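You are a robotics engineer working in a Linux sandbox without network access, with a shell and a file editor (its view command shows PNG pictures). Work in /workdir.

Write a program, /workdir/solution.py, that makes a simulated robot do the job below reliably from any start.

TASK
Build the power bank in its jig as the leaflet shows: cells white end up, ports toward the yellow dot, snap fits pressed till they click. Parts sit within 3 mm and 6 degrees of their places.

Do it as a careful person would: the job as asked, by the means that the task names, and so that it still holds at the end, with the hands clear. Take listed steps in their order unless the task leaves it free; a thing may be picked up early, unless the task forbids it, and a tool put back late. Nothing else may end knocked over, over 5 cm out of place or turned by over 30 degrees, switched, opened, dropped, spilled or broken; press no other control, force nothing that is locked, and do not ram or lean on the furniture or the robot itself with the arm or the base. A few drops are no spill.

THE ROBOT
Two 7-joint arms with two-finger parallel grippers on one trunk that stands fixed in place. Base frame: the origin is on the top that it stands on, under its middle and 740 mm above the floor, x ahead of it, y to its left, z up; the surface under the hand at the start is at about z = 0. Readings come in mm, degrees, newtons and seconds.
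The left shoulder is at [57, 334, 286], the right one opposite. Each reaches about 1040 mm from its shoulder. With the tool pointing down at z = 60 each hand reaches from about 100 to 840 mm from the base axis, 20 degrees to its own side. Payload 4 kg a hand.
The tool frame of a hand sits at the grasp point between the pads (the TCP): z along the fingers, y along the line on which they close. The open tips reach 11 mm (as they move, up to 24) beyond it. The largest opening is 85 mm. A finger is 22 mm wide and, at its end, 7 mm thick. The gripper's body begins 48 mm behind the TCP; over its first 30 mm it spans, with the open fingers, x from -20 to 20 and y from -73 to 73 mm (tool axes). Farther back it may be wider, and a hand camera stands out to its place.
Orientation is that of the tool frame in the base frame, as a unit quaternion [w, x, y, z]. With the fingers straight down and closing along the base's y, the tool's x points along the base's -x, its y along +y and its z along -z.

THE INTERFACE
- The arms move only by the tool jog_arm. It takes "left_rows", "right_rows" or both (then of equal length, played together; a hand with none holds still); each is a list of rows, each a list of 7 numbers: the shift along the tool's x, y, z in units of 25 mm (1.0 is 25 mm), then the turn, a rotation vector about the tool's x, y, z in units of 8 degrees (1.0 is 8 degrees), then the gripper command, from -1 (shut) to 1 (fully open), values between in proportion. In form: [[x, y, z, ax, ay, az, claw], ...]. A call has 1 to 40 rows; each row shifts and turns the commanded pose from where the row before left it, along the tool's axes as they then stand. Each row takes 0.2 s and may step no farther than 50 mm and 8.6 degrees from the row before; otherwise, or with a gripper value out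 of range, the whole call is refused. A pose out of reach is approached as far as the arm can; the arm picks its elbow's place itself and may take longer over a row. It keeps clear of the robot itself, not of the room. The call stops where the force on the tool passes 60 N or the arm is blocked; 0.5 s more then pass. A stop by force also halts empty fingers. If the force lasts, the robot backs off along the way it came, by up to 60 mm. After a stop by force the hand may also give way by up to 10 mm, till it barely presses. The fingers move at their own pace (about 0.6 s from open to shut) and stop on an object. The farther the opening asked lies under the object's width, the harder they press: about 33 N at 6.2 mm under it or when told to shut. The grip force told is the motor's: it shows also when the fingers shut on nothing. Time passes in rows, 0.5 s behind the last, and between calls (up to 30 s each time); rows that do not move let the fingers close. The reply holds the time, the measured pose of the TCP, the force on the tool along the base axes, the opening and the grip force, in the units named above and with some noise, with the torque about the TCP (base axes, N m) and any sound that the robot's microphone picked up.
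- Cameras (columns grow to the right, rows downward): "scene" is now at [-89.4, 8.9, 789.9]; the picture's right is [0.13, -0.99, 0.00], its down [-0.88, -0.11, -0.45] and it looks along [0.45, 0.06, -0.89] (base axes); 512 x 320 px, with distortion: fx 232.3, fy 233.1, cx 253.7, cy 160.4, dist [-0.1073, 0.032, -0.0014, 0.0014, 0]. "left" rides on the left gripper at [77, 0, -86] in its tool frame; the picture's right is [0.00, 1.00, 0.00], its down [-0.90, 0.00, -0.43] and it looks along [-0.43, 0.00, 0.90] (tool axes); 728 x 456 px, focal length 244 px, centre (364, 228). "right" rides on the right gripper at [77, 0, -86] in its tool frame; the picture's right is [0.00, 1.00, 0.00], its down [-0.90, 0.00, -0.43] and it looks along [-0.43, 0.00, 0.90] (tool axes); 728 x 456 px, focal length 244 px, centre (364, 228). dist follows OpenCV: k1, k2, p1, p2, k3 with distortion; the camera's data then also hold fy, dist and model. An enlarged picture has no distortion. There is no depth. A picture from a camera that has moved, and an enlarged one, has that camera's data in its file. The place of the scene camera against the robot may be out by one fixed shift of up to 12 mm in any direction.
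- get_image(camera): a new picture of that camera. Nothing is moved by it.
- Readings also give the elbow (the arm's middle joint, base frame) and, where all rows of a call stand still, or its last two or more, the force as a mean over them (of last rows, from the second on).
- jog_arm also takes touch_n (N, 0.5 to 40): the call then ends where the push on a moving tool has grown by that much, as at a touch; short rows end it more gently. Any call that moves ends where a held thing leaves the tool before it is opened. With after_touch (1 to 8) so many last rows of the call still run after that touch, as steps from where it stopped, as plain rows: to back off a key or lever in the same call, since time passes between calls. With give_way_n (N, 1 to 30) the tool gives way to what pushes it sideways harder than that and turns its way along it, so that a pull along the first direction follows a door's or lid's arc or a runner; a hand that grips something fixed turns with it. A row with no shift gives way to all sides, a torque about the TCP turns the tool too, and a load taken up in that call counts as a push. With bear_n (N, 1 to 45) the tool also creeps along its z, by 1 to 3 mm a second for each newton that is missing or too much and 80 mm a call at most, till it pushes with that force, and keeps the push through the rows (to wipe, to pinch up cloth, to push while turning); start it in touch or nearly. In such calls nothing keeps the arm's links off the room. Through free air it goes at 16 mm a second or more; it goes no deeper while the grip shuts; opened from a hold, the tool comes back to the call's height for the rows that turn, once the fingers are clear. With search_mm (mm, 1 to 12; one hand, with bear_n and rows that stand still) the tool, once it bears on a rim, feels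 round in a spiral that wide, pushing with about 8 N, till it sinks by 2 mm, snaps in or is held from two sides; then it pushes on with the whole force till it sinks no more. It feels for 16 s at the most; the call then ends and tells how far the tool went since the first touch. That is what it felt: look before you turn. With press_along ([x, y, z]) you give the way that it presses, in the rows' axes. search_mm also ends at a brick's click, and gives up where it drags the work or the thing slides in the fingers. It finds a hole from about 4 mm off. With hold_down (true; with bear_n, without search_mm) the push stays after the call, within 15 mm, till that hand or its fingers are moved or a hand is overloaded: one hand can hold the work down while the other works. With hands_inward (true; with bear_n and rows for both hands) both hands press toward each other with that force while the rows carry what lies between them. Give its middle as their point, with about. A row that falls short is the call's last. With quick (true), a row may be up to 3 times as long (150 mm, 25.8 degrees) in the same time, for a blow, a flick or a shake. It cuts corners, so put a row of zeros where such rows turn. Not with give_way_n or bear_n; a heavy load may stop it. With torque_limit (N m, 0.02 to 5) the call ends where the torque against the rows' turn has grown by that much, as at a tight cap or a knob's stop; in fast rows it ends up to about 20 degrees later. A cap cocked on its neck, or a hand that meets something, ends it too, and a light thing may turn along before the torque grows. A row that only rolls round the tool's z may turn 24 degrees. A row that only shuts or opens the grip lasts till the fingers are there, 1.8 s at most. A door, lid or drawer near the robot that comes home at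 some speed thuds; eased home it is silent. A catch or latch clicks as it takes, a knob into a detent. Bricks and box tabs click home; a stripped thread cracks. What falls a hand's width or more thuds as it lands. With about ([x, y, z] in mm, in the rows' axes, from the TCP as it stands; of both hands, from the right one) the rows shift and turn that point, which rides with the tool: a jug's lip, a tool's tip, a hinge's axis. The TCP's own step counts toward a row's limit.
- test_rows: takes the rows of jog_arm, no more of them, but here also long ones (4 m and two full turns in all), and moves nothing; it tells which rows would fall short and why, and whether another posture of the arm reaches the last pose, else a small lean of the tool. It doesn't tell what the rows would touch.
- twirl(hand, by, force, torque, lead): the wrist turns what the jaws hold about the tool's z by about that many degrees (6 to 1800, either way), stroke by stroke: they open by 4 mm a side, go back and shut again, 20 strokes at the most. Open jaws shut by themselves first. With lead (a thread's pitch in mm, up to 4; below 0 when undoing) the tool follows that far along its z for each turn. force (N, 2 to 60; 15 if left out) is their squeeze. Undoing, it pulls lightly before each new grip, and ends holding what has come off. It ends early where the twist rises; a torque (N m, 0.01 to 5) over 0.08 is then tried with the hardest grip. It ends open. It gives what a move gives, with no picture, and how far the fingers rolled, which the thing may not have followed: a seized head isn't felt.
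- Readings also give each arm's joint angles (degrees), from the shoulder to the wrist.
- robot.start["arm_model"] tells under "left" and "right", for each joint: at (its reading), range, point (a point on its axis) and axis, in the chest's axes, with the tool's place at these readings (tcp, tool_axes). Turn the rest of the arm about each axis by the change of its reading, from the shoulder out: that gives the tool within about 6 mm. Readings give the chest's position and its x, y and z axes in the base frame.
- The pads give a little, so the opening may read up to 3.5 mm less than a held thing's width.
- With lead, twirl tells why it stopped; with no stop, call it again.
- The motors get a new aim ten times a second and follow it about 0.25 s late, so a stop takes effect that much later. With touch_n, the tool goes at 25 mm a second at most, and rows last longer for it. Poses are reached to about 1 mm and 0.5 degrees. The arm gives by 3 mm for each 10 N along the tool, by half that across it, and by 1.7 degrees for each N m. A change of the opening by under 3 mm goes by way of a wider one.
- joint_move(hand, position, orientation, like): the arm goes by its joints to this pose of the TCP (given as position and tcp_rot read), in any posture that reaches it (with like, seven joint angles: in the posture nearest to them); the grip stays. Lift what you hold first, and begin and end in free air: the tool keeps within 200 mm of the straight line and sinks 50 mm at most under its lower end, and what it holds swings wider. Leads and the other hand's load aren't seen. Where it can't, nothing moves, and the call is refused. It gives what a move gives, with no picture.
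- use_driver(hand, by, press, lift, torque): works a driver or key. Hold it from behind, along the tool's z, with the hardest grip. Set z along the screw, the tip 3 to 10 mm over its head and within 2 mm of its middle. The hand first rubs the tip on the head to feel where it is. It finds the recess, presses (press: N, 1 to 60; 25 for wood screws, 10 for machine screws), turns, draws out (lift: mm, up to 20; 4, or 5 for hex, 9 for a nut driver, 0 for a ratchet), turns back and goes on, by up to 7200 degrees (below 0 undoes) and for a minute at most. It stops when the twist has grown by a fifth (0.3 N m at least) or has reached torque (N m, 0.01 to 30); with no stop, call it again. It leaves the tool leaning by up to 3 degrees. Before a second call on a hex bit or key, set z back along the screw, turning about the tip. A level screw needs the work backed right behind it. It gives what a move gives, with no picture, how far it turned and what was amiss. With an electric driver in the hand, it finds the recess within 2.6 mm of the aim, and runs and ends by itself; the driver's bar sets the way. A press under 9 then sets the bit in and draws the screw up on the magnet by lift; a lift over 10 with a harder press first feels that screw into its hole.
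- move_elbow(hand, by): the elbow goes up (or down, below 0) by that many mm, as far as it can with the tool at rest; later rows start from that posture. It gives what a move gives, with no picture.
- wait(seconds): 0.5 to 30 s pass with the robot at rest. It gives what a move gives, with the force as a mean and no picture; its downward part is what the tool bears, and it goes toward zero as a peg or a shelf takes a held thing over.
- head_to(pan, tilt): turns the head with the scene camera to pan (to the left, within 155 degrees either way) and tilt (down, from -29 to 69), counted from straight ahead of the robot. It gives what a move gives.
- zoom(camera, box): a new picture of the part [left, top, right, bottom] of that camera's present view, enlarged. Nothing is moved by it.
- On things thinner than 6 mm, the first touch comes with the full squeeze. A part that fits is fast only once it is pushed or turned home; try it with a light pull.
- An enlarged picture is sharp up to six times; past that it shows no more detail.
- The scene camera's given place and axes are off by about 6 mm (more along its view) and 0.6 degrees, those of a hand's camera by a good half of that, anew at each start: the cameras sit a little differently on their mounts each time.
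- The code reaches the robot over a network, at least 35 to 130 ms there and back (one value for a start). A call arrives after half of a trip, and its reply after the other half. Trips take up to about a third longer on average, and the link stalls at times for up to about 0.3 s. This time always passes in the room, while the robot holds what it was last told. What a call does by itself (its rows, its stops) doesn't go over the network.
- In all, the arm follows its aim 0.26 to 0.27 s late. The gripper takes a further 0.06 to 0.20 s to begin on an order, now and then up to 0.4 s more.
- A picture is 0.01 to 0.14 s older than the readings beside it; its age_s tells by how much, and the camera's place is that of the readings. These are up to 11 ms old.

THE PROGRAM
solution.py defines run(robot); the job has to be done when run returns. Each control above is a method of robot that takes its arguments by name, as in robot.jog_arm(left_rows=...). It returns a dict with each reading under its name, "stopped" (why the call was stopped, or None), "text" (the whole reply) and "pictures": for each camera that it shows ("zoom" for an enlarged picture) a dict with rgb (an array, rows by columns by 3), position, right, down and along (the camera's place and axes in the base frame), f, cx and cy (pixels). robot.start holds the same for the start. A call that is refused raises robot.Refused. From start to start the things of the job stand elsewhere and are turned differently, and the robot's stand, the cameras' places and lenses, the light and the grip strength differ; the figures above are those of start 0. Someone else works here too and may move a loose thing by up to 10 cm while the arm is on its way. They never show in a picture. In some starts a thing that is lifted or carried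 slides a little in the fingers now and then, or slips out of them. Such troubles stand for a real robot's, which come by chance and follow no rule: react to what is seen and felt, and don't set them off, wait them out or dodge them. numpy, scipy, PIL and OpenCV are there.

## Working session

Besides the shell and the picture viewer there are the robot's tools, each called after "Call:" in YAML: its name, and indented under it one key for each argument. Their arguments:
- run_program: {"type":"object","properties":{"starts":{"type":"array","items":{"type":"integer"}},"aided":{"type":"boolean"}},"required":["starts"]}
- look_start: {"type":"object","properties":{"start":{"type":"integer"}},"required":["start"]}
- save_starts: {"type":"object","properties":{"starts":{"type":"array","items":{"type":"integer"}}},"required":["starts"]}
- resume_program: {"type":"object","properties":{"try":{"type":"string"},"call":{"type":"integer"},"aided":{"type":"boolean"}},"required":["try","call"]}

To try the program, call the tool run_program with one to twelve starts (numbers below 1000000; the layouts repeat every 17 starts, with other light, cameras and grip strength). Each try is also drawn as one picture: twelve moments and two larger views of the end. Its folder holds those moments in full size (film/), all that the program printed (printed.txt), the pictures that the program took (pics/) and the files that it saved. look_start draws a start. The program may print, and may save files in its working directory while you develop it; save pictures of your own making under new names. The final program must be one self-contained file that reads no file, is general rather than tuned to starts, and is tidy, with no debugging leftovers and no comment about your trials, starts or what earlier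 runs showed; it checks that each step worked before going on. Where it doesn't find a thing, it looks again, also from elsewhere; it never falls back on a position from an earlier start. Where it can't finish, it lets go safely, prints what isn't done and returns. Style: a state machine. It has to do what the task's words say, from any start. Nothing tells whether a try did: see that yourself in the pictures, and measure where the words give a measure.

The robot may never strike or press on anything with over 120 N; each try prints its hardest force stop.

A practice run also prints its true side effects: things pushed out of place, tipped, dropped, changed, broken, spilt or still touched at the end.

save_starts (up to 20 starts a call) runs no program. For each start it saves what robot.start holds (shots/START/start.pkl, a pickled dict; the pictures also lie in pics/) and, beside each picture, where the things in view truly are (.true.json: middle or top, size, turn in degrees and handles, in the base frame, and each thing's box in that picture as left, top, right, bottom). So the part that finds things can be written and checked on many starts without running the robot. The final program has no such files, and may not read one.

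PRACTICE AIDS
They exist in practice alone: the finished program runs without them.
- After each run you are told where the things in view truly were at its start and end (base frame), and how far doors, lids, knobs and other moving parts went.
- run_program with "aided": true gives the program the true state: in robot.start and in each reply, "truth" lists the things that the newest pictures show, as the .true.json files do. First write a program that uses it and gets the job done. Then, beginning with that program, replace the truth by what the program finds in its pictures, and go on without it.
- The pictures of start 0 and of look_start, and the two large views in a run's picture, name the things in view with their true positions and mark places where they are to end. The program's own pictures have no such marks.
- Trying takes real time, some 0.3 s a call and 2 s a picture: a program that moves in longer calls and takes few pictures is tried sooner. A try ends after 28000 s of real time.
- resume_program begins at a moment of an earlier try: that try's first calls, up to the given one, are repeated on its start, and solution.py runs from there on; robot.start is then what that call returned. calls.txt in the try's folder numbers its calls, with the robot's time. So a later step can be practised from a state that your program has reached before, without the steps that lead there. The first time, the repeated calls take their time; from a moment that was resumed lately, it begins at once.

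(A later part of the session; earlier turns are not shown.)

```bash
cd /workdir; ls; ls dev; cat dev/build.sh; wc -l src/*; tail -n 40 /tmp/f2.txt; pgrep -af dry.py
```

```text
__pycache__
all.py
dev
pics
runs
shots
solution.py
src
start0
a.py
bias.py
build.sh
cal0.pkl
cal1.pkl
cal1.py
cal10.pkl
cal11.pkl
cal13.pkl
cal14.pkl
cal15.pkl
cal16.pkl
cal2.pkl
cal3.pkl
cal4.pkl
cal5.pkl
cal6.pkl
cal7.pkl
cal8.pkl
cal9.pkl
close_black_cell_holder.pkl
close_bottom_cap.pkl
close_button.pkl
close_charge_board.pkl
close_dust_stopper.pkl
close_red_cell_holder.pkl
close_sleeve.pkl
close_top_cap.pkl
close_torch_lens.pkl
close_torch_reflector.pkl
collect.py
data.py
dims.py
drop.py
dry.py
dv.py
e1.py
e2.py
e3.py
e4.py
e5.py
e6.py
e7.py
ed.py
ex1.py
exp.py
exp1.py
exp2.py
fix.py
fix0.py
found0.pkl
found1.pkl
found10.pkl
found11.pkl
found13.pkl
found14.pkl
found15.pkl
found16.pkl
found2.pkl
found3.pkl
found4.pkl
found5.pkl
found6.pkl
found7.pkl
found8.pkl
found9.pkl
h.py
kin.py
lay.pkl
layouts.py
lg.sh
lib0.py
lib1.py
log.py
m.py
mech.py
mk.py
mont.py
p.py
plan.py
plans.py
pst.py
px.pkl
px.py
r.py
resume.py
sim.py
src_v1
src_v10
src_v11
src_v2
src_v3
src_v4
src_v5
src_v6
src_v7
src_v8
src_v9
state.py
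t.py
topple.py
tr.py
u.py
v.py
x.py
x0.py
x1.py
#!/bin/bash
cd /workdir; cat src/[a-y]_*.py "$@" > solution.py; python3 -m py_compile solution.py
   102 src/a_head.py
   143 src/b_view.py
   313 src/c_models.py
   150 src/d_fit.py
   363 src/e_find.py
   227 src/f_bench.py
   289 src/g_arm.py
   337 src/h_plan.py
   568 src/i_build.py
  2492 total
159 ok cell [ 474. -150.    9.] yaw -14 tilt 90 t=154 cpu=12 ex 5 det 4 ho 0 se 0 tr 0 
160 ok cell [ 169. -363.    9.] yaw 143 tilt 90 t=101 cpu=8 ex 3 det 2 ho 0 se 0 tr 0 
161 ok charge board [300. -36.   7.] yaw -118 tilt 132 t=103 cpu=4 ex 2 det 1 ho 2 se 0 tr 1 
162 ok cell [197.  84.   9.] yaw 15 tilt 90 t=105 cpu=7 ex 3 det 2 ho 0 se 0 tr 0 
163 ok red cell holder [194.  40.   9.] yaw -98 tilt 159 t=97 cpu=4 ex 2 det 1 ho 1 se 0 tr 0 
164 ok dust stopper [ 389. -348.    5.] yaw -161 tilt 90 t=90 cpu=8 ex 3 det 2 ho 0 se 0 tr 0 
165 FAIL torch lens [210.  46.   8.] yaw 25 tilt 90 t=216 cpu=51 ex 8 det 7 ho 0 se 0 tr 0 
166 ok bottom cap [530. 484.   7.] yaw 146 tilt 180 t=120 cpu=12 ex 3 det 2 ho 1 se 0 tr 0 
167 ok torch lens [ 435. -160.    8.] yaw -62 tilt 90 t=101 cpu=7 ex 3 det 2 ho 0 se 0 tr 0 ['hand-mat']
168 ok dust stopper [ 416. -115.    5.] yaw 73 tilt 90 t=136 cpu=20 ex 5 det 4 ho 0 se 0 tr 0 
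169 ok cell [425. -29.  33.] yaw 34 tilt 180 t=139 cpu=9 ex 4 det 3 ho 0 se 0 tr 0 
170 ok bottom cap [159. 187.  14.] yaw -66 tilt 90 t=95 cpu=6 ex 2 det 1 ho 1 se 0 tr 0 
171 ok torch lens [331. -53.   8.] yaw -169 tilt 90 t=75 cpu=5 ex 2 det 1 ho 0 se 0 tr 0 ['hand-mat', 'pole']
172 ok torch lens [377. 119.   8.] yaw 95 tilt 90 t=149 cpu=26 ex 5 det 4 ho 0 se 0 tr 0 ['hand-mat']
173 ok torch lens [436. 119.   8.] yaw 77 tilt 90 t=139 cpu=15 ex 4 det 3 ho 0 se 0 tr 0 ['hand-mat']
174 ok dust stopper [336. -64.   8.] yaw -26 tilt 90 t=92 cpu=16 ex 3 det 2 ho 0 se 0 tr 0 
175 ok top cap [445. -79.  14.] yaw -8 tilt 90 t=100 cpu=3 ex 2 det 1 ho 1 se 0 tr 0 
176 ok charge board [ 409. -258.    7.] yaw -136 tilt 132 t=98 cpu=3 ex 2 det 1 ho 2 se 0 tr 1 
177 ok torch lens [325. -90.   8.] yaw -15 tilt 90 t=112 cpu=19 ex 4 det 3 ho 0 se 0 tr 0 ['hand-mat']
178 ok torch reflector [276.  51.   6.] yaw -102 tilt 180 t=132 cpu=13 ex 4 det 3 ho 0 se 0 tr 0 ['hand-mat']
179 ok torch reflector [373. -15.   7.] yaw 126 tilt 90 t=97 cpu=8 ex 3 det 2 ho 0 se 0 tr 0 ['hand-mat']
180 ok dust stopper [ 317. -164.    7.] yaw 76 tilt 180 t=128 cpu=9 ex 4 det 3 ho 0 se 0 tr 0 
181 ok charge board [ 307. -191.    7.] yaw -110 tilt 132 t=97 cpu=4 ex 2 det 1 ho 2 se 0 tr 1 
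182 ok torch reflector [ 105. -195.    6.] yaw 128 tilt 180 t=146 cpu=16 ex 4 det 3 ho 0 se 0 tr 0 ['hand-mat']
183 ok charge board [ 360. -104.    7.] yaw -110 tilt 132 t=129 cpu=4 ex 2 det 1 ho 2 se 0 tr 1 
184 ok black cell holder [207.  46.  11.] yaw 69 tilt 90 t=107 cpu=6 ex 2 det 1 ho 1 se 0 tr 0 
185 FAIL cell [327. -43.   9.] yaw -75 tilt 90 t=184 cpu=9 ex 2 det 0 ho 0 se 20 tr 0 
186 ok torch lens [ 267. -111.    8.] yaw -162 tilt 90 t=104 cpu=11 ex 3 det 2 ho 0 se 0 tr 0 ['hand-mat']
187 ok button [312. -25.   6.] yaw 161 tilt 90 t=118 cpu=10 ex 4 det 3 ho 0 se 0 tr 0 ['hand-mat']
188 ok dust stopper [272. -47.   8.] yaw -70 tilt 90 t=118 cpu=11 ex 4 det 3 ho 0 se 0 tr 0 
189 ok dust stopper [129. 111.   8.] yaw 77 tilt 90 t=123 cpu=16 ex 4 det 3 ho 0 se 0 tr 0 
190 ok bottom cap [246. 182.  14.] yaw 89 tilt 90 t=90 cpu=8 ex 2 det 1 ho 1 se 0 tr 0 
191 ok bottom cap [ 308. -107.    7.] yaw 104 tilt 159 t=109 cpu=4 ex 2 det 1 ho 2 se 0 tr 1 
192 ok red cell holder [205.  71.   9.] yaw -21 tilt 180 t=97 cpu=3 ex 2 det 1 ho 1 se 0 tr 0 
193 ok torch lens [ 489. -166.    8.] yaw -26 tilt 90 t=92 cpu=6 ex 3 det 2 ho 0 se 0 tr 0 ['hand-mat']
194 ok torch reflector [423. 203.   7.] yaw -133 tilt 90 t=94 cpu=5 ex 3 det 2 ho 0 se 0 tr 0 ['hand-mat']
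195 ok bottom cap [326. 137.  14.] yaw 154 tilt 90 t=131 cpu=7 ex 3 det 2 ho 1 se 0 tr 0 
196 ok charge board [433. 257.   7.] yaw -93 tilt 132 t=120 cpu=4 ex 2 det 1 ho 2 se 0 tr 1 
197 ok bottom cap [ 280. -113.   14.] yaw 60 tilt 90 t=113 cpu=10 ex 3 det 2 ho 1 se 0 tr 0 
198 ok torch lens [ 427. -186.    8.] yaw -48 tilt 90 t=99 cpu=10 ex 3 det 2 ho 0 se 0 tr 0 ['hand-mat']
6203 timeout 2700 python3 dry.py fallen range(56,330)
```

```bash
cd /workdir; ls runs | tail -3; ls runs/040; ls runs/040/* | head -30
```

```text
040_start170
040_start171
040_start172ls: cannot access 'runs/040': No such file or directory
ls: cannot access 'runs/040/*': No such file or directory
```

```bash
cd /workdir; grep -c . /tmp/f2.txt; grep -v " ok " /tmp/f2.txt; kill 6203 6205; ls runs/040_start161; cat src/i_build.py
```

```text
179
57 FAIL cell [ 306. -104.    9.] yaw -89 tilt 90 t=193 cpu=11 ex 3 det 0 ho 0 se 19 tr 0 
113 FAIL cell [ 347. -280.    9.] yaw 135 tilt 90 t=230 cpu=11 ex 2 det 0 ho 0 se 20 tr 0 
146 FAIL button [415. -96.   6.] yaw 68 tilt 90 t=191 cpu=32 ex 2 det 0 ho 0 se 20 tr 0 
148 FAIL cell [221. -18.  33.] yaw 148 tilt 180 t=232 cpu=24 ex 8 det 7 ho 0 se 0 tr 0 
165 FAIL torch lens [210.  46.   8.] yaw 25 tilt 90 t=216 cpu=51 ex 8 det 7 ho 0 se 0 tr 0 
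185 FAIL cell [327. -43.   9.] yaw -75 tilt 90 t=184 cpu=9 ex 2 det 0 ho 0 se 20 tr 0 
199 FAIL cell [339.   6.   9.] yaw -118 tilt 90 t=248 cpu=22 ex 8 det 7 ho 0 se 0 tr 0 
calls.txt
data.pkl
film
film.png
log.txt
pics
printed.txt
solution.py


# ------------------------------------------------------------------ the job

class State(Enum):
    """Each state is run by the Builder's method of that name, which returns the next state."""
    SURVEY = "survey"
    CHOOSE = "choose"
    SEARCH = "search"
    EXAMINE = "examine"
    TAKE = "take"
    CARRY = "carry"
    DETOUR = "detour"
    HAND_OVER = "hand_over"
    INSERT = "insert"
    PRESS = "press"
    REFASTEN = "refasten"
    INSPECT = "inspect"
    ADVANCE = "advance"
    WITHDRAW = "withdraw"
    DONE = "done"


class Builder:
    STATES_PER_STEP, JAMS_PER_STEP = 120, 12
    NUDGES = ((0, 0), (0, 0), (0.8, 0), (0, 0), (-0.8, 0), (0, 0.7), (0, 0), (0, -0.7))

    def __init__(self, robot):
        self.start, self.sounds = robot.start, []
        readings = dict(robot.start)
        self.arms = [Arm(robot, side, readings, self.sounds) for side in ("left", "right")]
        self.steps = [kind for kind in LEAFLET_STEPS for _ in kind.places]
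        self.bench = self.planner = None
        self.arm = None            # the arm that works
        self.grasp = None
        self.measured = None       # the thing that the arm has just examined
        self.held = None           # the pose in the tool's frame of what the arm holds
        self.seat = None           # the pose in its place that it is carried to
        self.lookouts = []         # the places from which a missing part is yet to be looked for
        self.search_shifts = cycle(np.array([(0, 0), (-40, 80), (40, -80)]))
        self.visited = []          # the poses gone to in this step to examine things
        self.budget = self.STATES_PER_STEP
        self.jams = 0              # how often the step's part would not go in
        self.on_rim = False        # whether it was felt to rest on the rim of its place
        self.setbacks = 0          # how often a move has failed with what is held
        self.doubts = []

    @property
    def kind(self):
        return self.steps[0]

    @property
    def leeway(self):
        """How much higher than planned a part's seat is taken to be when it stops short again and again."""
        return 0.25 * max(self.jams - 3, 0)

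    def run(self):
        state = State.SURVEY
        while state is not State.DONE:
            self.budget -= 1
            if (self.budget < 0 or self.jams > self.JAMS_PER_STEP) and state is not State.ADVANCE:
                state = State.WITHDRAW
            try:
                state = getattr(self, state.value)()
            except Trouble as trouble:
                print(f"{state.name}: {trouble}")
                state = self.recover(state)
        for doubt in self.doubts:
            print(doubt)
        left = ", ".join(kind.name for kind in self.steps)
        print(f"Not built in: {left}." if left else "The power bank is built.")

    # Getting about

    def route(self, arm, goal, then=()):
        """A way for an arm that leaves room for what it holds to slide."""
        load = None
        if arm is self.arm and self.held is not None:
            kind = self.grasp.thing.kind
            load = apply(self.held, kind.corners)
            load = np.r_[load, load + (0, 0, min(bite(kind, self.held), LONGEST_SLIDE))]
        return self.planner.route(arm, goal, load, then)

    def travel(self, arm, goal, then=()):
        way = self.route(arm, goal, then)
        if way is None:
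            raise Trouble(f"the {arm.side} arm has no clear way")
        arm.go(way)

    def could_go(self, arm, goal):
        """Whether an empty hand has a way to goal once the other is at its station."""
        return self.planner.route(arm, goal, other_at=self.planner.stations[self.planner.other(arm)]) is not None

    def work_with(self, arm):
        """Sends the other arm to its station, or else up."""
        for other in self.arms:
            station = self.planner.stations[other]
            if other is not arm and gap(other.aim, station)[0] > 20:
                self.arm, way = other, self.route(other, station)
                if way:
                    other.go(way)
                elif other.aim[2, 3] < 230:
                    other.lift(240 - other.aim[2, 3])
        self.arm = arm

    def still_holds(self):
        return self.arm.width > max(self.grasp.width - 4.5, 0.55)

    def check_hold(self):
        if not self.still_holds():
            raise Trouble(f"the {self.grasp.thing.kind.name} left the fingers")

    def has_clicked(self):
        """Whether the step's part has been heard to snap in, and nothing to come apart."""
        return self.sounds.count("snap") > self.sounds.count("pop")

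    def has_popped(self):
        """Whether a snap fit has been heard to come apart, and not to snap in again."""
        return "pop" in self.sounds and self.sounds.count("snap") - self.sounds.count("pop") < self.kind.snaps

    # Finding the jig and the parts

    def survey(self):
        jig = self.locate_jig()
        x, y = jig.pose[:2, 3]
        overviews, jig_views = [], {}

        def overlook(arm, aside):
            arm.fly(tool_down(440, y + aside * arm.sign, 364, 90 * arm.sign))
            overviews.append((arm, arm.look(box=np.add([154, 0, 574, 263], [54 * arm.sign, 0] * 2))))
            return arm.aim

        waiting = {arm: overlook(arm, 437) for arm in self.arms}
        for arm, view in overviews:
            arm.mat_hue = view.ground_hue()
        for arm in self.arms:
            overlook(arm, 137)
            jig_views[arm] = []
            for ahead, aside, height, yaw in ((30, 70, 240, 90), (0, 0, 140, 180), (0, -50, 140, 90), (0, 0, 140, 0)):
                arm.fly(tool_down(x + ahead, y + aside * arm.sign, height, yaw * arm.sign))
                jig_views[arm].append(arm.look(jig.corners, 14))
            arm.fly(waiting[arm])
        jig.pose, errors, used, residue = calibrate(jig_views, jig.pose)
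        if used < 3 or residue > 0.8:
            raise Trouble("the views of the jig do not agree")
        for arm, view in overviews:
            arm.mount_error = errors[arm]
            view.remount(arm.mount_error)
        self.bench = Bench(jig, [view for _, view in overviews])
        self.planner = Planner(self.bench, self.arms)
        return State.CHOOSE

    def locate_jig(self):
        unmoved = [arm for arm in self.arms if np.array_equal(arm.reading("position"), self.start[f"{arm.side}_position"])]
        found = [jig for arm in unmoved for jig in [find_jig(arm.view_of(self.start["pictures"][arm.side]))] if jig]
        for yaw, arm in product((90, 180, 20), self.arms):
            if not found:
                arm.fly(tool_down(420, 110 * arm.sign, 370, yaw * arm.sign))
                found = [jig for jig in [find_jig(arm.look(box=[64, 0, 664, 376]))] if jig]
                arm.fly(tool_down(440, 270 * arm.sign, 370, 90 * arm.sign))
        if not found:
            raise Trouble("the jig is not in sight")
        return max(found, key=attrgetter("score"))

    def choose(self):
        """Picks the next thing to take, and goes to look at it unless it has just been examined from there."""
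        if not self.steps:
            return State.WITHDRAW
        measured, self.measured = self.measured, None
        for grasp in (grasp for things in self.next_things() for grasp in islice(self.grasps_of(things, measured), 25)):
            if grasp.thing is measured and grasp.arm is self.arm and max(gap(self.arm.aim, grasp.hover)) < 25:
                self.grasp = grasp
                return State.TAKE
            lookout = self.planner.lookout(grasp)
            if lookout is not None and self.could_go(grasp.arm, lookout):
                self.grasp = grasp
                self.visited.append(grasp.hover)
                self.work_with(grasp.arm)
                self.arm.opening = grasp.opening
                self.travel(self.arm, lookout, (grasp.hover, grasp.tool, shift(z=90) @ grasp.tool))
                return State.EXAMINE
        for thing in self.bench.parts(self.kind):
            self.bench.doubt(thing)
        return State.SEARCH

    def next_things(self):
        """Yields groups of things of which one is to be taken: first what is in the way, then the step's parts."""
        bench = self.bench
        urgent = bench.in_the_way(self.kind)
        if len(bench.built) < 2:
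            urgent += self.planner.hemmed_in()
        for things in [[thing] for thing in urgent] + [bench.parts(self.kind)]:
            yield from ([other] for thing in things for other in bench.lying_on(thing))
            yield things
            yield from ([other] for thing in things for other in self.planner.crowding(thing))

    def grasps_of(self, things, measured):
        """The grasps of these things; one at hand is favoured, one that has come to nothing before is not."""
        def favour(grasp):
            gaps = [gap(T, grasp.hover) for T in [grasp.arm.aim] + self.visited]
            at_hand, *tried = [distance < 15 and angle < 10 for distance, angle in gaps]
            return (25 * (grasp.arm is self.arm) + 110 * (at_hand and grasp.thing is measured) - 70 * sum(tried)
                    - 220 * (grasp.plain and not own))

        own = all(thing.kind is self.kind for thing in things)
        for grasp in self.planner.grasps(things, favour):
            grasp.detours = max(grasp.detours, not own)
            yield grasp

    def search(self):
        """Looks for missing parts from one more place."""
        if not self.lookouts:
            self.bench.rejected.clear()
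            self.plan_search()
        point, height, yaw = self.lookouts.pop(0)
        options = []
        for arm, turned, back in product(self.arms, range(0, 360, 30), (-70, -10, 50, 120, 200)):
            tool = tool_down(*point[:2], height, turned) @ shift(back)
            if arm.reaches(tool) and tool[0, 3] > 150:
                cost = arm.strain(tool) + 0.3 * abs(back + 70) + 0.2 * abs(wrap(turned - yaw * arm.sign))
                options.append((cost - 20 * (arm is self.arm), arm, tool))
        for _, arm, tool in sorted(options, key=itemgetter(0))[:30]:
            if self.could_go(arm, tool):
                self.work_with(arm)
                self.travel(arm, tool)
                self.bench.update(arm.look([(*point[:2], 0)], 0.55 * height))
                break
        return State.CHOOSE

    def plan_search(self, *first):
        """Lists points to look at, each with the height and the heading to look from: these, the jig, all the bench."""
        plate = self.bench.plate
        beside_jig = [apply(plate, (0, y, 0)) for y in (45, -45)]
        middle = (0, plate[1, 3]) + next(self.search_shifts)
        all_over = [middle + (x, y) for y in (-130, 130, -390, 390) for x in (190, 460)]
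        self.lookouts = ([(point, 200, 90) for point in (*first, *beside_jig)] + [(point, 310, 180) for point in first]
                         + [(point, 290, yaw) for yaw in (20, 180) for point in all_over])

    # Taking a part

    def examine(self):
        """Measures the chosen thing from two places."""
        arm, bench, sought = self.arm, self.bench, self.grasp.thing
        views = [arm.look(sought.corners, 55)]
        bench.update(views[0])
        faint = sought if sought.kind.glossy and (bare_share(sought, views[0]) or 0) < 0.6 else None
        thing = next((thing for thing in bench.parts(sought.kind) if thing is sought or thing.overlaps(sought)), faint)
        if thing is not None:
            arm.settle(self.grasp.hover, 2.5)
            views.append(arm.look(thing.corners, 25))
            bench.forget(thing)
            thing = measure(thing, views, bench.others(), thing.kind in bench.fallen)
        if thing is None or thing.score < 0.45:
            print(f"The {sought.kind.name} is not where it was seen.")
            return self.look_again(sought)
        if thing.kind is self.kind and bench.is_seated(thing) and self.jams < 2 and not self.on_rim:
            return State.INSPECT
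        self.take_note(thing, views)
        self.measured = thing
        return State.CHOOSE

    def look_again(self, thing):
        """Gives up a sighting, and looks round its place from higher up."""
        self.bench.reject(thing)
        self.arm.rise(90, 45)
        self.bench.update(self.arm.look([thing.middle], 150))
        return State.CHOOSE

    def take_note(self, thing, views):
        """Puts a measured thing among the loose ones, and measures its close neighbours too."""
        bench = self.bench
        thing.score = max(thing.score, 0.8)
        bench.loose = [other for other in bench.loose if other.kind is not thing.kind or not other.overlaps(thing)]
        bench.loose.append(thing)
        for other in bench.loose:
            if not other.examined and other.distance_to(thing) < 22:
                closer = measure(other, views, bench.others(other))
                other.pose = closer.pose if closer.score > max(other.score - 0.25, 0.55) else other.pose

    def take(self):
        arm, grasp = self.arm, self.grasp
        thing = grasp.thing
        arm.opening = grasp.opening
        arm.follow([grasp.hover], 25)
        arm.settle(grasp.hover @ shift(z=33))
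        if arm.feel(grasp.tool, 5, 3) and gap(arm.now, grasp.tool)[0] > 2:
            raise Trouble(f"the fingers met something at the {thing.kind.name}")
        held = grasp.held
        if bite(thing.kind, held) < 6 and arm.now[2, 3] > arm.aim[2, 3] + 0.4:
            arm.aim_at(arm.aim)
        held[[0, 2], 3] = (inv(arm.now) @ thing.pose)[[0, 2], 3]
        arm.set_fingers(0)
        if grasp.rough:
            grasp.width = min(arm.width, grasp.width)
            held = squared(thing.kind, held, arm.width) if thing.kind.long else held
        if not self.still_holds() or arm.width > grasp.width + 2:
            print(f"The fingers did not shut on the {thing.kind.name}.")
            arm.set_fingers(grasp.opening)
            arm.follow([grasp.hover], 12)
            self.plan_search(thing.middle)
            return self.look_again(thing)
        if grasp.hanging is not None:
            held, grasp.width = grasp.hanging, 0
        self.held, self.seat, self.lookouts, self.setbacks, self.on_rim = held, None, [], 0, False
        self.bench.loose.remove(thing)
        if not arm.lift(14):
            self.let_go()
            self.bench.loose.append(thing)
            raise Trouble(f"the {thing.kind.name} does not come free")
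        return State.CARRY

    def carry(self):
        """Takes the held part over its place, and looks how it sits in the fingers."""
        arm, grasp = self.arm, self.grasp
        kind = grasp.thing.kind
        self.check_hold()
        self.seat = None if grasp.detours else self.planner.seat_for(arm, kind, self.held, grasp.width)
        if self.seat is None:
            return State.HAND_OVER if kind.long and quarter_turns(grasp.stance) else State.DETOUR
        over = shift(z=kind.entry + np.clip(bite(kind, self.held), 12, LONGEST_SLIDE) + 3)
        if kind is CELL:
            over = shift(-42, 0, TRAVEL_HEIGHT + 14 - self.seat[2, 3])      # where the other cells do not hide it
        tool = over @ self.seat @ inv(self.held)
        way = self.route(arm, tool, (self.seat @ inv(self.held),))
        if way is None or self.setbacks > 3:
            return State.DETOUR
        arm.go(way)
        if not self.look_in_hand():
            return State.DETOUR
        fits = self.planner.seat_for(arm, kind, self.held, grasp.width) is not None
        return State.INSERT if fits else State.DETOUR

    def look_in_hand(self):
        """Measures how the held part sits in the fingers.  Tells whether it looks as it should."""
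        arm, kind = self.arm, self.grasp.thing.kind
        view = arm.look(apply(arm.aim @ self.held, kind.corners), 14)
        self.check_hold()
        fit = measure_held(kind, self.held, view)
        if fit.support > 0.6:
            self.held = fit.pose
        return fit.support > 0.6 or self.jams > 3

    def detour(self):
        """Puts the held part down on the free mat, to take it anew."""
        arm, grasp = self.arm, self.grasp
        kind, self.seat = grasp.thing.kind, None
        grasp.detours, self.jams = max(grasp.detours, 1), self.jams + (not grasp.detours)
        depth = bite(kind, self.held)
        for place in islice(self.planner.resting_places(grasp, self.held), self.setbacks, self.setbacks + 12):
            tool = place @ inv(self.held)
            way = self.route(arm, shift(z=min(depth, LONGEST_SLIDE) + 6) @ tool, (tool,))
            if way:
                break
        else:
            raise Trouble(f"there is no free spot for the {kind.name}")
        arm.go(way)
        arm.feel(shift(z=-5) @ tool, 2, 1.5)
        self.check_hold()
        self.let_go()
        self.bench.loose.append(Thing(kind, place, 0.8, examined=True))
        arm.follow([arm.aim @ shift(z=-20 - depth)], 10)
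        return State.CHOOSE

    def hand_over(self):
        """Lets the other hand take a long part that has rolled over, so that it can be put down the right way up."""
        giver, kind = self.arm, self.grasp.thing.kind
        taker = self.planner.other(giver)
        width = kind.size[1]
        taker.opening = width + 20
        self.travel(taker, self.planner.stations[taker])
        for meeting, taken in self.planner.meetings(giver, taker, kind, self.held)[self.setbacks:][:20]:
            way, tool = self.route(giver, meeting @ inv(self.held)), meeting @ inv(taken)
            if way and self.planner.route(taker, tool @ shift(z=-STANDOFF), other_at=way.goal):
                break
        else:
            return State.DETOUR
        giver.go(way)
        self.look_in_hand()
        tool = giver.now @ self.held @ inv(taken)
        self.travel(taker, tool @ shift(z=-STANDOFF), (tool,))
        taker.settle(tool @ shift(z=-30))
        met = taker.feel(tool, 5)
        taker.set_fingers(taker.opening if met else 0)
        if abs(taker.width - width) > 3.5:
            taker.set_fingers(width + 20)
            taker.follow([taker.aim @ shift(z=-STANDOFF)], 20)
            raise Trouble(f"the {taker.side} hand did not get hold of the {kind.name}")
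        self.let_go()
        self.arm, self.held = taker, taken
        self.grasp = replace(self.grasp, arm=taker, width=width, stance=UPRIGHT)
        giver.follow([giver.aim @ shift(z=-STANDOFF)], 20)
        self.travel(giver, self.planner.stations[giver])
        return State.CARRY

    def let_go(self):
        self.arm.set_fingers(self.grasp.width + 9)
        self.held = None

    # Building it in

    def insert(self):
        """Lowers the part into its place.  Where it catches on a rim, the hand gives way, or tries again beside it."""
        arm, kind = self.arm, self.kind
        tool = self.seat @ shift(*self.NUDGES[self.jams % len(self.NUDGES)]) @ inv(self.held)
        entry = shift(z=kind.entry + 3) @ tool
        slid = max(self.held[2, 3] - self.grasp.held[2, 3], 0)
        heard = len(self.sounds)

        def stops_short(by):
            return arm.now[2, 3] - tool[2, 3] > by and self.still_holds() and "snap" not in self.sounds[heard:]

        arm.settle(shift(z=max(arm.aim[2, 3] - entry[2, 3], 0)) @ entry)
        if not arm.feel(entry, 4, 5):
            arm.settle(entry)
            if not arm.feel(shift(z=-4 - slid) @ tool, 3, 1.3):
                self.jams += 3
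                raise Trouble(f"the {kind.name} does not meet its seat")
            if stops_short(1.6):
                arm.bear(7, 1.4 + (arm.now[2, 3] - tool[2, 3]) / 14)
        self.check_hold()
        if stops_short(12 if kind is CELL else min(kind.entry - 1.1, 2.4) + self.leeway):      # a cell drops in by itself
            self.jams += 1
            self.grasp.detours = int(self.jams % 3 == 0)
            raise Trouble(f"the {kind.name} stops {arm.now[2, 3] - tool[2, 3]:.1f} mm short of its seat")
        if kind is BOTTOM_CAP and not self.has_clicked():
            arm.rise(1)      # off its catch, which the opening fingers might else jolt shut half way
        self.let_go()
        tips = apply(arm.aim, box_corners(hand_boxes(arm.opening)))[:, 2].min()
        arm.rise(self.seat[2, 3] + kind.size[2] + (7 if kind.press else 40) - tips, 20)
        if kind.snaps and self.has_clicked() and kind not in HOUSING:
            return State.ADVANCE
        return State.PRESS if kind.press else State.INSPECT

    def press(self):
        """Feels the part's height with the finger tips and presses it home, harder and harder till it clicks."""
        arm, kind = self.arm, self.kind
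        x, height, opening, least = kind.press
        homes = [self.bench.seat(kind) @ tool_down(x, 0, height + finger_reach(opening), yaw) for yaw in (0, 180)]
        home = min(homes, key=lambda home: gap(arm.aim, home)[1])
        arm.set_fingers(opening)
        for force in (least, least + 3, least + 8, least + 16):
            arm.settle(shift(z=6) @ home, 1.3)
            touched = arm.feel(shift(z=-3) @ home, 2, 0.6)
            felt, fast = arm.now[2, 3] - home[2, 3], self.has_clicked()
            self.on_rim = touched and felt > kind.entry - 0.8 + self.leeway and not fast
            if self.on_rim or not touched:
                arm.rise(12)
                return State.INSPECT
            proud = arm.bear(min(force, 12) if fast and felt < 2 else force, lift=7) - home[2, 3]
            if self.has_popped():
                return State.REFASTEN
            if proud < 2.5 + self.leeway and (self.has_clicked() or not kind.snaps):
                if kind in HOUSING and fast and felt > 0.6:
                    self.bench.excess += min(felt, proud + 0.5)
                return State.ADVANCE
        if self.has_clicked():
            self.doubts.append(f"The {kind.name} has clicked, but stands {proud:.1f} mm too high.")
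        elif proud < 1.2 and (self.jams > 2 or kind not in self.bench.fallen):
            self.doubts.append(f"The {kind.name} sits in its place, but no click was heard.")
        else:
            return State.INSPECT
        return State.ADVANCE

    def refasten(self):
        """Gently takes hold of the snap fits built in before, the newest first, till the loose one clicks again."""
        arm, built = self.arm, self.bench.built
        newest = Thing(self.kind, self.bench.seat(self.kind))
        obstacles, heard = np.r_[self.bench.obstacles(), newest.surface], len(self.sounds)
        for thing in [thing for thing in reversed(built) if thing.kind.snaps]:
            x, tips, width = thing.kind.grip
            height = tips + 17 * (thing.kind.size[2] > 20) + finger_reach(width)
            tool = min((thing.pose @ tool_down(x, 0, height, yaw) for yaw in (0, 180)), key=arm.strain)
            if "snap" not in self.sounds[heard:] and room_for(tool, hand_boxes(width + 4), obstacles) > 1:
                over = shift(z=max(other.top for other in built + [newest]) + 40 - tool[2, 3]) @ tool
                arm.opening = width + 12
                self.travel(arm, over, (tool,))
                if not arm.feel(tool, 3):
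                    arm.set_fingers(width - 1.5)
                    arm.rest()
                    arm.set_fingers(width + 12)
                arm.follow([over], 20)
        if "snap" not in self.sounds[heard:]:
            self.sounds.remove("pop")
            self.doubts.append(f"A snap fit came apart while the {self.kind.name} was built in.")
        return State.PRESS if self.kind.press else State.ADVANCE

    def inspect(self):
        """Looks whether the step's part sits in its place.  If it lies otherwise, it is taken up again."""
        arm, bench, kind = self.arm, self.bench, self.kind
        seated = Thing(kind, bench.seat(kind))
        if kind is CELL and shows_seated(seated, arm.look(seated.corners, 10), bench.built):
            return State.ADVANCE
        arm.opening = kind.grip[2] + 14
        hover = min((seated.pose @ tool_down(0, 0, kind.size[2] + 70, yaw) for yaw in (0, 180)), key=arm.strain)
        views = []
        for tool in (hover @ shift(0, 45, -50), hover):
            self.travel(arm, tool)
            views.append(arm.look(seated.corners, 30))
        thing = measure(seated, views, bench.others(), kind in bench.fallen)
        self.jams += 1
        if thing.score < 0.45:
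            bench.fallen.add(kind)
            self.plan_search(seated.middle)
            return State.SEARCH
        if bench.is_seated(thing) and (self.jams < 3 and not self.on_rim or self.has_clicked()):
            self.travel(arm, hover @ shift(z=35))
            return State.PRESS if kind.press else State.ADVANCE
        self.take_note(thing, views)
        return State.CHOOSE

    def advance(self):
        if self.has_popped() and self.budget > 0:
            return State.REFASTEN
        self.bench.build_in(self.steps.pop(0))
        self.sounds.clear()
        self.budget, self.jams, self.lookouts, self.visited = self.STATES_PER_STEP, 0, [], []
        return State.CHOOSE

    # When things go wrong, and at the end

    def recover(self, state):
        """Backs the working arm off and tells where to take the job up again."""
        if state is State.WITHDRAW:
            self.setbacks += 1
            return State.WITHDRAW if self.setbacks < 8 else State.DONE
        if state is State.SURVEY:
            self.budget -= self.STATES_PER_STEP // 3
            return State.SURVEY
        arm, held = self.arm, self.held
        lost = held is not None and not self.still_holds()
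        try:
            height = self.kind.entry + 10 if state is State.INSERT else 20
            stuck = not lost and (state is State.INSERT or arm.now[2, 3] < 200) and not arm.lift(height)
            if lost or stuck and held is not None:
                self.let_go()
                arm.rise(height + 20)
        except Trouble as trouble:
            print(trouble)
        if self.held is not None:
            self.setbacks += state is not State.INSERT
            return State.CARRY
        if state is State.CHOOSE:
            self.bench.doubt(self.grasp.thing)
        if held is None:
            return State.INSPECT if state in (State.INSERT, State.PRESS, State.INSPECT) else State.CHOOSE
        self.bench.fallen.add(self.grasp.thing.kind)
        place = apply(arm.now @ held, self.grasp.thing.kind.middle)
        self.plan_search(place)
        over_seat = self.seat is not None and np.linalg.norm(place[:2] - self.seat[:2, 3]) < 12
        return State.INSPECT if over_seat else State.SEARCH

    def withdraw(self):
        """Puts down what is still held, on the free mat or else right where it is, and takes the hands clear."""
        arm = self.arm
        if self.held is not None and self.still_holds():
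            if self.setbacks < 4:
                self.detour()
            else:
                arm.feel(shift(z=-apply(arm.aim @ self.held, self.grasp.thing.kind.corners)[:, 2].min()) @ arm.aim, 2)
                self.let_go()
                arm.lift(60)
        if self.bench is not None:
            self.work_with(None)
        return State.DONE


def run(robot):
    Builder(robot).run()
```

```bash
cd /workdir; cat src/a_head.py src/f_bench.py
```

```text
"""Builds the power bank in its jig, step by step as the leaflet shows.

Lengths are in mm, angles in degrees, forces in N.  A pose is a 4 x 4 matrix.
"""
import re
from copy import copy
from dataclasses import dataclass, replace
from enum import Enum
from functools import cached_property
from heapq import heappop, heappush
from itertools import count, cycle, islice, product
from operator import attrgetter, itemgetter

import cv2
import numpy as np
from scipy import ndimage
from scipy.optimize import least_squares
from scipy.spatial import cKDTree
from scipy.spatial.transform import Rotation


# ------------------------------------------------------------------ geometry

def pose(position=(0, 0, 0), axes=None):
    T = np.eye(4)
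    T[:3, 3] = position
    if axes is not None:
        T[:3, :3] = axes
    return T


def shift(x=0.0, y=0.0, z=0.0):
    return pose((x, y, z))


def turn(axis, degrees):
    return twist([0, 0, 0, *(degrees * (axis == name) for name in "xyz")])


def twist(step):
    """The pose of a shift and a rotation vector in degrees."""
    return pose(step[:3], cv2.Rodrigues(np.radians(np.asarray(step[3:], float)))[0])


def inv(T):
    return pose(-T[:3, :3].T @ T[:3, 3], T[:3, :3].T)


def apply(T, points):
    return np.asarray(points, float) @ T[:3, :3].T + T[:3, 3]


def rotvec(T):
    return Rotation.from_matrix(T[:3, :3]).as_rotvec(degrees=True)


def gap(A, B):
    """Distance and angle between two poses."""
    D = inv(A) @ B
    return np.linalg.norm(D[:3, 3]), np.linalg.norm(rotvec(D))


def blend(A, B, t):
    D = inv(A) @ B
    return A @ twist(t * np.r_[D[:3, 3], rotvec(D)])


def spread(T, steps, frame):
    """T moved by each of many twists, given in frame."""
    steps = np.asarray(steps, float)
    moves = np.tile(np.eye(4), (len(steps), 1, 1))
    moves[:, :3, 3] = steps[:, :3]
    moves[:, :3, :3] = Rotation.from_rotvec(steps[:, 3:], degrees=True).as_matrix()
    return frame @ moves @ (inv(frame) @ T)


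def around(span, step):
    """Values from -span to span, zero first."""
    return sorted(np.arange(-span, span + step / 2, step), key=abs)


def heading(vector):
    return np.degrees(np.arctan2(vector[1], vector[0]))


def wrap(degrees):
    return (degrees + 180) % 360 - 180


def flat(x, y, z, yaw):
    return shift(x, y, z) @ turn("z", yaw)


def tool_down(x, y, z, yaw):
    """The tool pointing down, its camera looking toward the heading yaw."""
    return flat(x, y, z, yaw) @ turn("y", 180)


def tool_yaw(T):
    return heading(T[:3, 1]) - 90


# ------------------------------------------------------------------ what is known of the bench

def distance_to_boxes(points, boxes):
    """How near points come to boxes, given as rows of x0, x1, y0, y1, z0, z1; 18 mm at most."""
    low, high, points = boxes[:, ::2].T, boxes[:, 1::2].T, points.T
    for axis in (2, 0, 1):
        points = points[:, (points[axis] > low[axis].min() - 18) & (points[axis] < high[axis].max() + 18)]
    squares = sum(np.maximum(abs(p - (a + b)[:, None] / 2) - (b - a)[:, None] / 2, 0) ** 2
                  for p, a, b in zip(points, low, high))
    return float(np.sqrt(squares.min(initial=18.0 ** 2)))


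def box_corners(boxes):
    return np.array([corner for box in boxes for corner in product(box[:2], box[2:4], box[4:])])


def box_points(boxes):
    """Points all through boxes, 10 mm apart at most."""
    axes = [[np.linspace(a, b, int((b - a) / 10) + 2) for a, b in box.reshape(3, 2)] for box in boxes]
    return np.concatenate([np.stack(np.meshgrid(*lines), -1).reshape(-1, 3) for lines in axes])


def bounding_box(points):
    return np.c_[points.min(0), points.max(0)].reshape(1, 6)


class Bench:
    """The jig, the parts built into it, the loose things around it and the walls."""
    GRID, FINE_GRID, EXTENT, RANGE = 10, 4, (1100, 1800), 570

    def __init__(self, jig, views):
        self.jig = jig
        self.plate = jig.pose @ shift(z=PLATE_TOP)
        self.leaflet = find_leaflet(views, jig.pose)
        self.trunk_foot = Thing(TRUNK_FOOT, UPRIGHT)
        self.fixed = [jig, self.leaflet, self.trunk_foot, *[Thing(PILLAR, shift(x, y)) for x, y in PILLARS]]
        self.finished = Thing(POWER_BANK, self.plate)
        self.built, self.loose = [], []
        self.excess = 0.0          # how much higher than planned the housing has come to stand
        self.rejected = []         # sightings that a closer look did not bear out
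        self.fallen = set()        # the kinds of which a part has left the fingers
        self.origin = np.array([-100.0, self.plate[1, 3] - self.EXTENT[1] / 2])
        self.extent = self._mat_extent(views)
        self.walls = self._walls()
        for view in views:
            self.update(view)

    # The room

    def _places(self, grid):
        return np.moveaxis(np.mgrid[:self.EXTENT[0]:grid, :self.EXTENT[1]:grid], 0, -1) + self.origin

    def _cells(self, places, grid):
        cells = np.clip(np.round((places[..., :2] - self.origin) / grid), 0, np.divide(self.EXTENT, grid) - 1)
        return tuple(np.moveaxis(cells.astype(int), -1, 0))

    def _mat_extent(self, views):
        """How far the mat goes ahead, to the right and to the left."""
        places = self._places(self.GRID)
        points = np.dstack([places, np.zeros(places.shape[:2])])
        floor = np.zeros(places.shape[:2], bool)
        for view in views:
            pixels = view.project(points)
            u, v = np.moveaxis(np.clip(pixels, 0, view.size - 1).astype(int), -1, 0)
            floor |= view.inside(pixels) & (view.mask(*GROUND) | claim(self.jig, view))[v, u]
        floor = ndimage.binary_opening(floor, np.ones((3, 3)))
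        regions, _ = ndimage.label(ndimage.binary_closing(floor, np.ones((3, 3)), iterations=4))
        x, y = np.moveaxis(places, -1, 0)
        off_mat = regions != regions[self._cells(self.plate[:3, 3], self.GRID)]
        ends = [np.ma.array(way, mask=off_mat).max(axis).compressed() for way, axis in ((x, 0), (-y, 1), (y, 1))]
        return np.array([np.percentile(values, 70) for values in ends]) * (1, -1, 1)

    def _walls(self):
        """Points on the robot's pillars and over the mat's edges, which count as walls except on the robot's side."""
        ahead, right, left = self.extent
        outline = [(ahead, y) for y in np.arange(right, left, self.GRID)]
        outline += product(np.arange(0, ahead, self.GRID), (right, left))
        outline += [point + place for place in PILLARS for point in PILLAR.solids[0].outline[::6]]
        return np.array([(x, y, z) for x, y in outline for z in range(0, 700, 25)])

    def has_floor(self, place):
        ahead, right, left = self.extent
        return 0 < place[0] < ahead - 15 and right + 15 < place[1] < left - 15

    def holds(self, place):
        """Whether a part of the kit may be at a place."""
        return self.has_floor(place) and np.linalg.norm(place[:2] - self.plate[:2, 3]) < self.RANGE

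    def obstacles(self, but=None, things=None):
        """Points on the walls and on all things, or on these, but one."""
        return np.concatenate([self.walls] + [thing.surface for thing in things or self.others() if thing is not but])

    def skyline(self, margin=16):
        """A function that tells how high points must be to pass over the jig and the parts within a margin of them."""
        grid = self.FINE_GRID
        obstacles = np.concatenate([thing.surface for thing in [self.jig, self.trunk_foot] + self.built + self.loose])
        unknown = abs(self._places(grid)[..., 1] - self.plate[1, 3]) > self.RANGE + 90
        heights = np.float32(300 * unknown)
        np.maximum.at(heights, self._cells(obstacles, grid), obstacles[:, 2] + 14)
        heights = cv2.dilate(heights, cv2.getStructuringElement(cv2.MORPH_ELLIPSE, (margin // grid * 2 + 1,) * 2))
        return lambda points: heights[self._cells(points, grid)]

    def headroom(self, place):
        """How high a load passes over a place: above the parts that may have been moved there or are not yet found."""
        tops = [thing.top for thing in self.loose
                if np.linalg.norm(thing.corners[:, :2] - place[:2], axis=1).min() < 160]
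        tops += [kind.size[2] for kind in LEAFLET_STEPS if len(self.parts(kind)) < len(self.open_places(kind))]
        return 12 + max([16] + tops)

    # What lies where

    def update(self, view):
        """Forgets what a view shows to be gone and adds what is new in it."""
        for thing in list(self.loose):
            bare = bare_share(thing, view) or 0.0
            if bare > 0.8:
                self.loose.remove(thing)
            elif bare > 0.35:
                thing.score = min(thing.score, 0.7)
        for kind in filter(self.open_places, [kind for kind in LEAFLET_STEPS if kind in self.fallen]):
            self._look_on_jig(kind, view)
        taken = claims(self.fixed + self.built + [thing for thing in self._sure() if thing.kind not in DULL_PARTS], view)
        for kinds in filter(None, [tuple(filter(self.open_places, kinds)) for kinds in SEARCH_ORDER]):
            dull = kinds[0] in DULL_PARTS
            found = find_things(view, taken | claims(self._sure() if dull else [], view), self.holds, kinds, 0.0)
            taken |= claims(found, view)
            for new in found:
                if not dull or not self._within(JIG, new.middle):
                    self._note(new)
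        likely = self.likely_parts()
        self.loose = [thing for thing in self.loose if thing in likely or thing.score > 0.7
                      or thing.kind in FIXTURES and thing is self.parts(thing.kind)[0]]

    def _look_on_jig(self, kind, view):
        """Looks for a fallen part on top of what is built, and on the jig's plate."""
        alike = np.zeros_like(view.hand_mask)
        for thing in self.built:
            alike &= ~view.covered(thing.kind.solids, thing.pose)
            if kind.resembles(thing.kind):
                alike |= claim(thing, view)
        due = next(filter(self.open_places, LEAFLET_STEPS))
        for base, level, taken in ((POWER_BANK, PLATE_TOP + due.seat + due.entry, alike),
                                   (JIG, PLATE_TOP, claims(self.fixed + self.built, view))):
            taken = taken | claims(self._sure(), view)
            for new in find_things(view, taken, lambda place: self._within(base, place), (kind,), level):
                self._note(new)

    def _sure(self):
        return [thing for thing in self.loose if thing.score > 0.72 or thing.level >= PLATE_TOP - 0.1]

    def _within(self, base, place):
        return np.all(abs(apply(inv(self.plate), place)[:2]) < base.size[:2] / 2 + 2)

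    def _note(self, new):
        """Takes a sighting in, unless there is a better one of that thing or it has twice come to nothing."""
        group = next(kinds for kinds in SEARCH_ORDER if new.kind in kinds)
        twins = [thing for thing in self.loose if thing.kind in group and thing.overlaps(new)]
        refuted = sum(thing.kind is new.kind and thing.overlaps(new) for thing in self.rejected) > 1
        if not refuted and all(new.score > thing.score for thing in twins):
            self.loose = [thing for thing in self.loose if thing not in twins] + [new]

    def forget(self, thing):
        self.loose = [other for other in self.loose if other is not thing]

    def reject(self, thing):
        self.forget(thing)
        self.rejected.append(thing)

    def doubt(self, thing):
        """Trusts a sighting less that the hands cannot get at, so that it gives way to a better one."""
        thing.score -= 0.1
        if thing.score < 0.4:
            self.reject(thing)

    def build_in(self, kind):
        self.built.append(Thing(kind, self.seat(kind)))
        self.loose = [thing for thing in self.loose if self.open_places(thing.kind)]
        self.rejected.clear()

    def parts(self, kind):
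        """The loose things of a kind, the surest first."""
        return sorted((thing for thing in self.loose if thing.kind is kind), key=attrgetter("score"), reverse=True)

    def likely_parts(self):
        """Of each kind of part the surest sightings, as many as are still to be built in."""
        return [thing for kind in LEAFLET_STEPS for thing in self.parts(kind)[:len(self.open_places(kind))]]

    def others(self, thing=None):
        return [other for other in self.fixed + self.built + self.loose if other is not thing]

    def open_places(self, kind):
        """The places along the jig that still lack a part of a kind."""
        return kind.places[sum(thing.kind is kind for thing in self.built):]

    def seat(self, kind):
        """The pose of a part in the next place for its kind."""
        return self.plate @ shift(self.open_places(kind)[0], 0, kind.seat + self.excess)

    def is_seated(self, thing):
        kind, off = thing.kind, inv(self.seat(thing.kind)) @ thing.pose
        turned = abs(wrap(heading(off[:3, 0]) * 360 / kind.symmetry)) * kind.symmetry / 360 if kind.symmetry else 0
        return np.linalg.norm(apply(off, kind.middle) - kind.middle) < 3.5 and off[2, 2] > 0.997 and turned < 4

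    def seats(self, kind, held):
        """The poses that a part may have in the next place.  A round one is turned so that the fingers close across."""
        yaws = range(0, 360, kind.symmetry) if kind.symmetry else np.array([0, 180]) - tool_yaw(inv(held))
        return [self.seat(kind) @ turn("z", yaw) for yaw in yaws]

    def loose_parts(self, T, boxes, but=None):
        """The loose parts that reach into boxes at pose T."""
        return [thing for thing in self.likely_parts()
                if thing is not but and distance_to_boxes(apply(inv(T), thing.surface), boxes) < 1.5]

    def in_the_way(self, kind):
        """The loose parts that would keep a part, or the hand with it, from its place."""
        x, tips, width = kind.grip
        tool = self.seat(kind) @ tool_down(x, 0, tips + finger_reach(width), 0)
        return (self.loose_parts(self.plate, np.array([[-70, 70, -18, 18, -12, 130]]))
                + self.loose_parts(tool, hand_boxes(width + 10)[:11]))

    def lying_on(self, thing):
        """The loose parts that would be thrown off if a thing were lifted."""
        inside = bounding_box(thing.kind.corners) + (4, -4, 4, -4, 0, 10)
        return [other for other in self.loose_parts(thing.pose, inside, thing)
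                if other.middle[2] > thing.middle[2] - 1 and other.kind.long]
```

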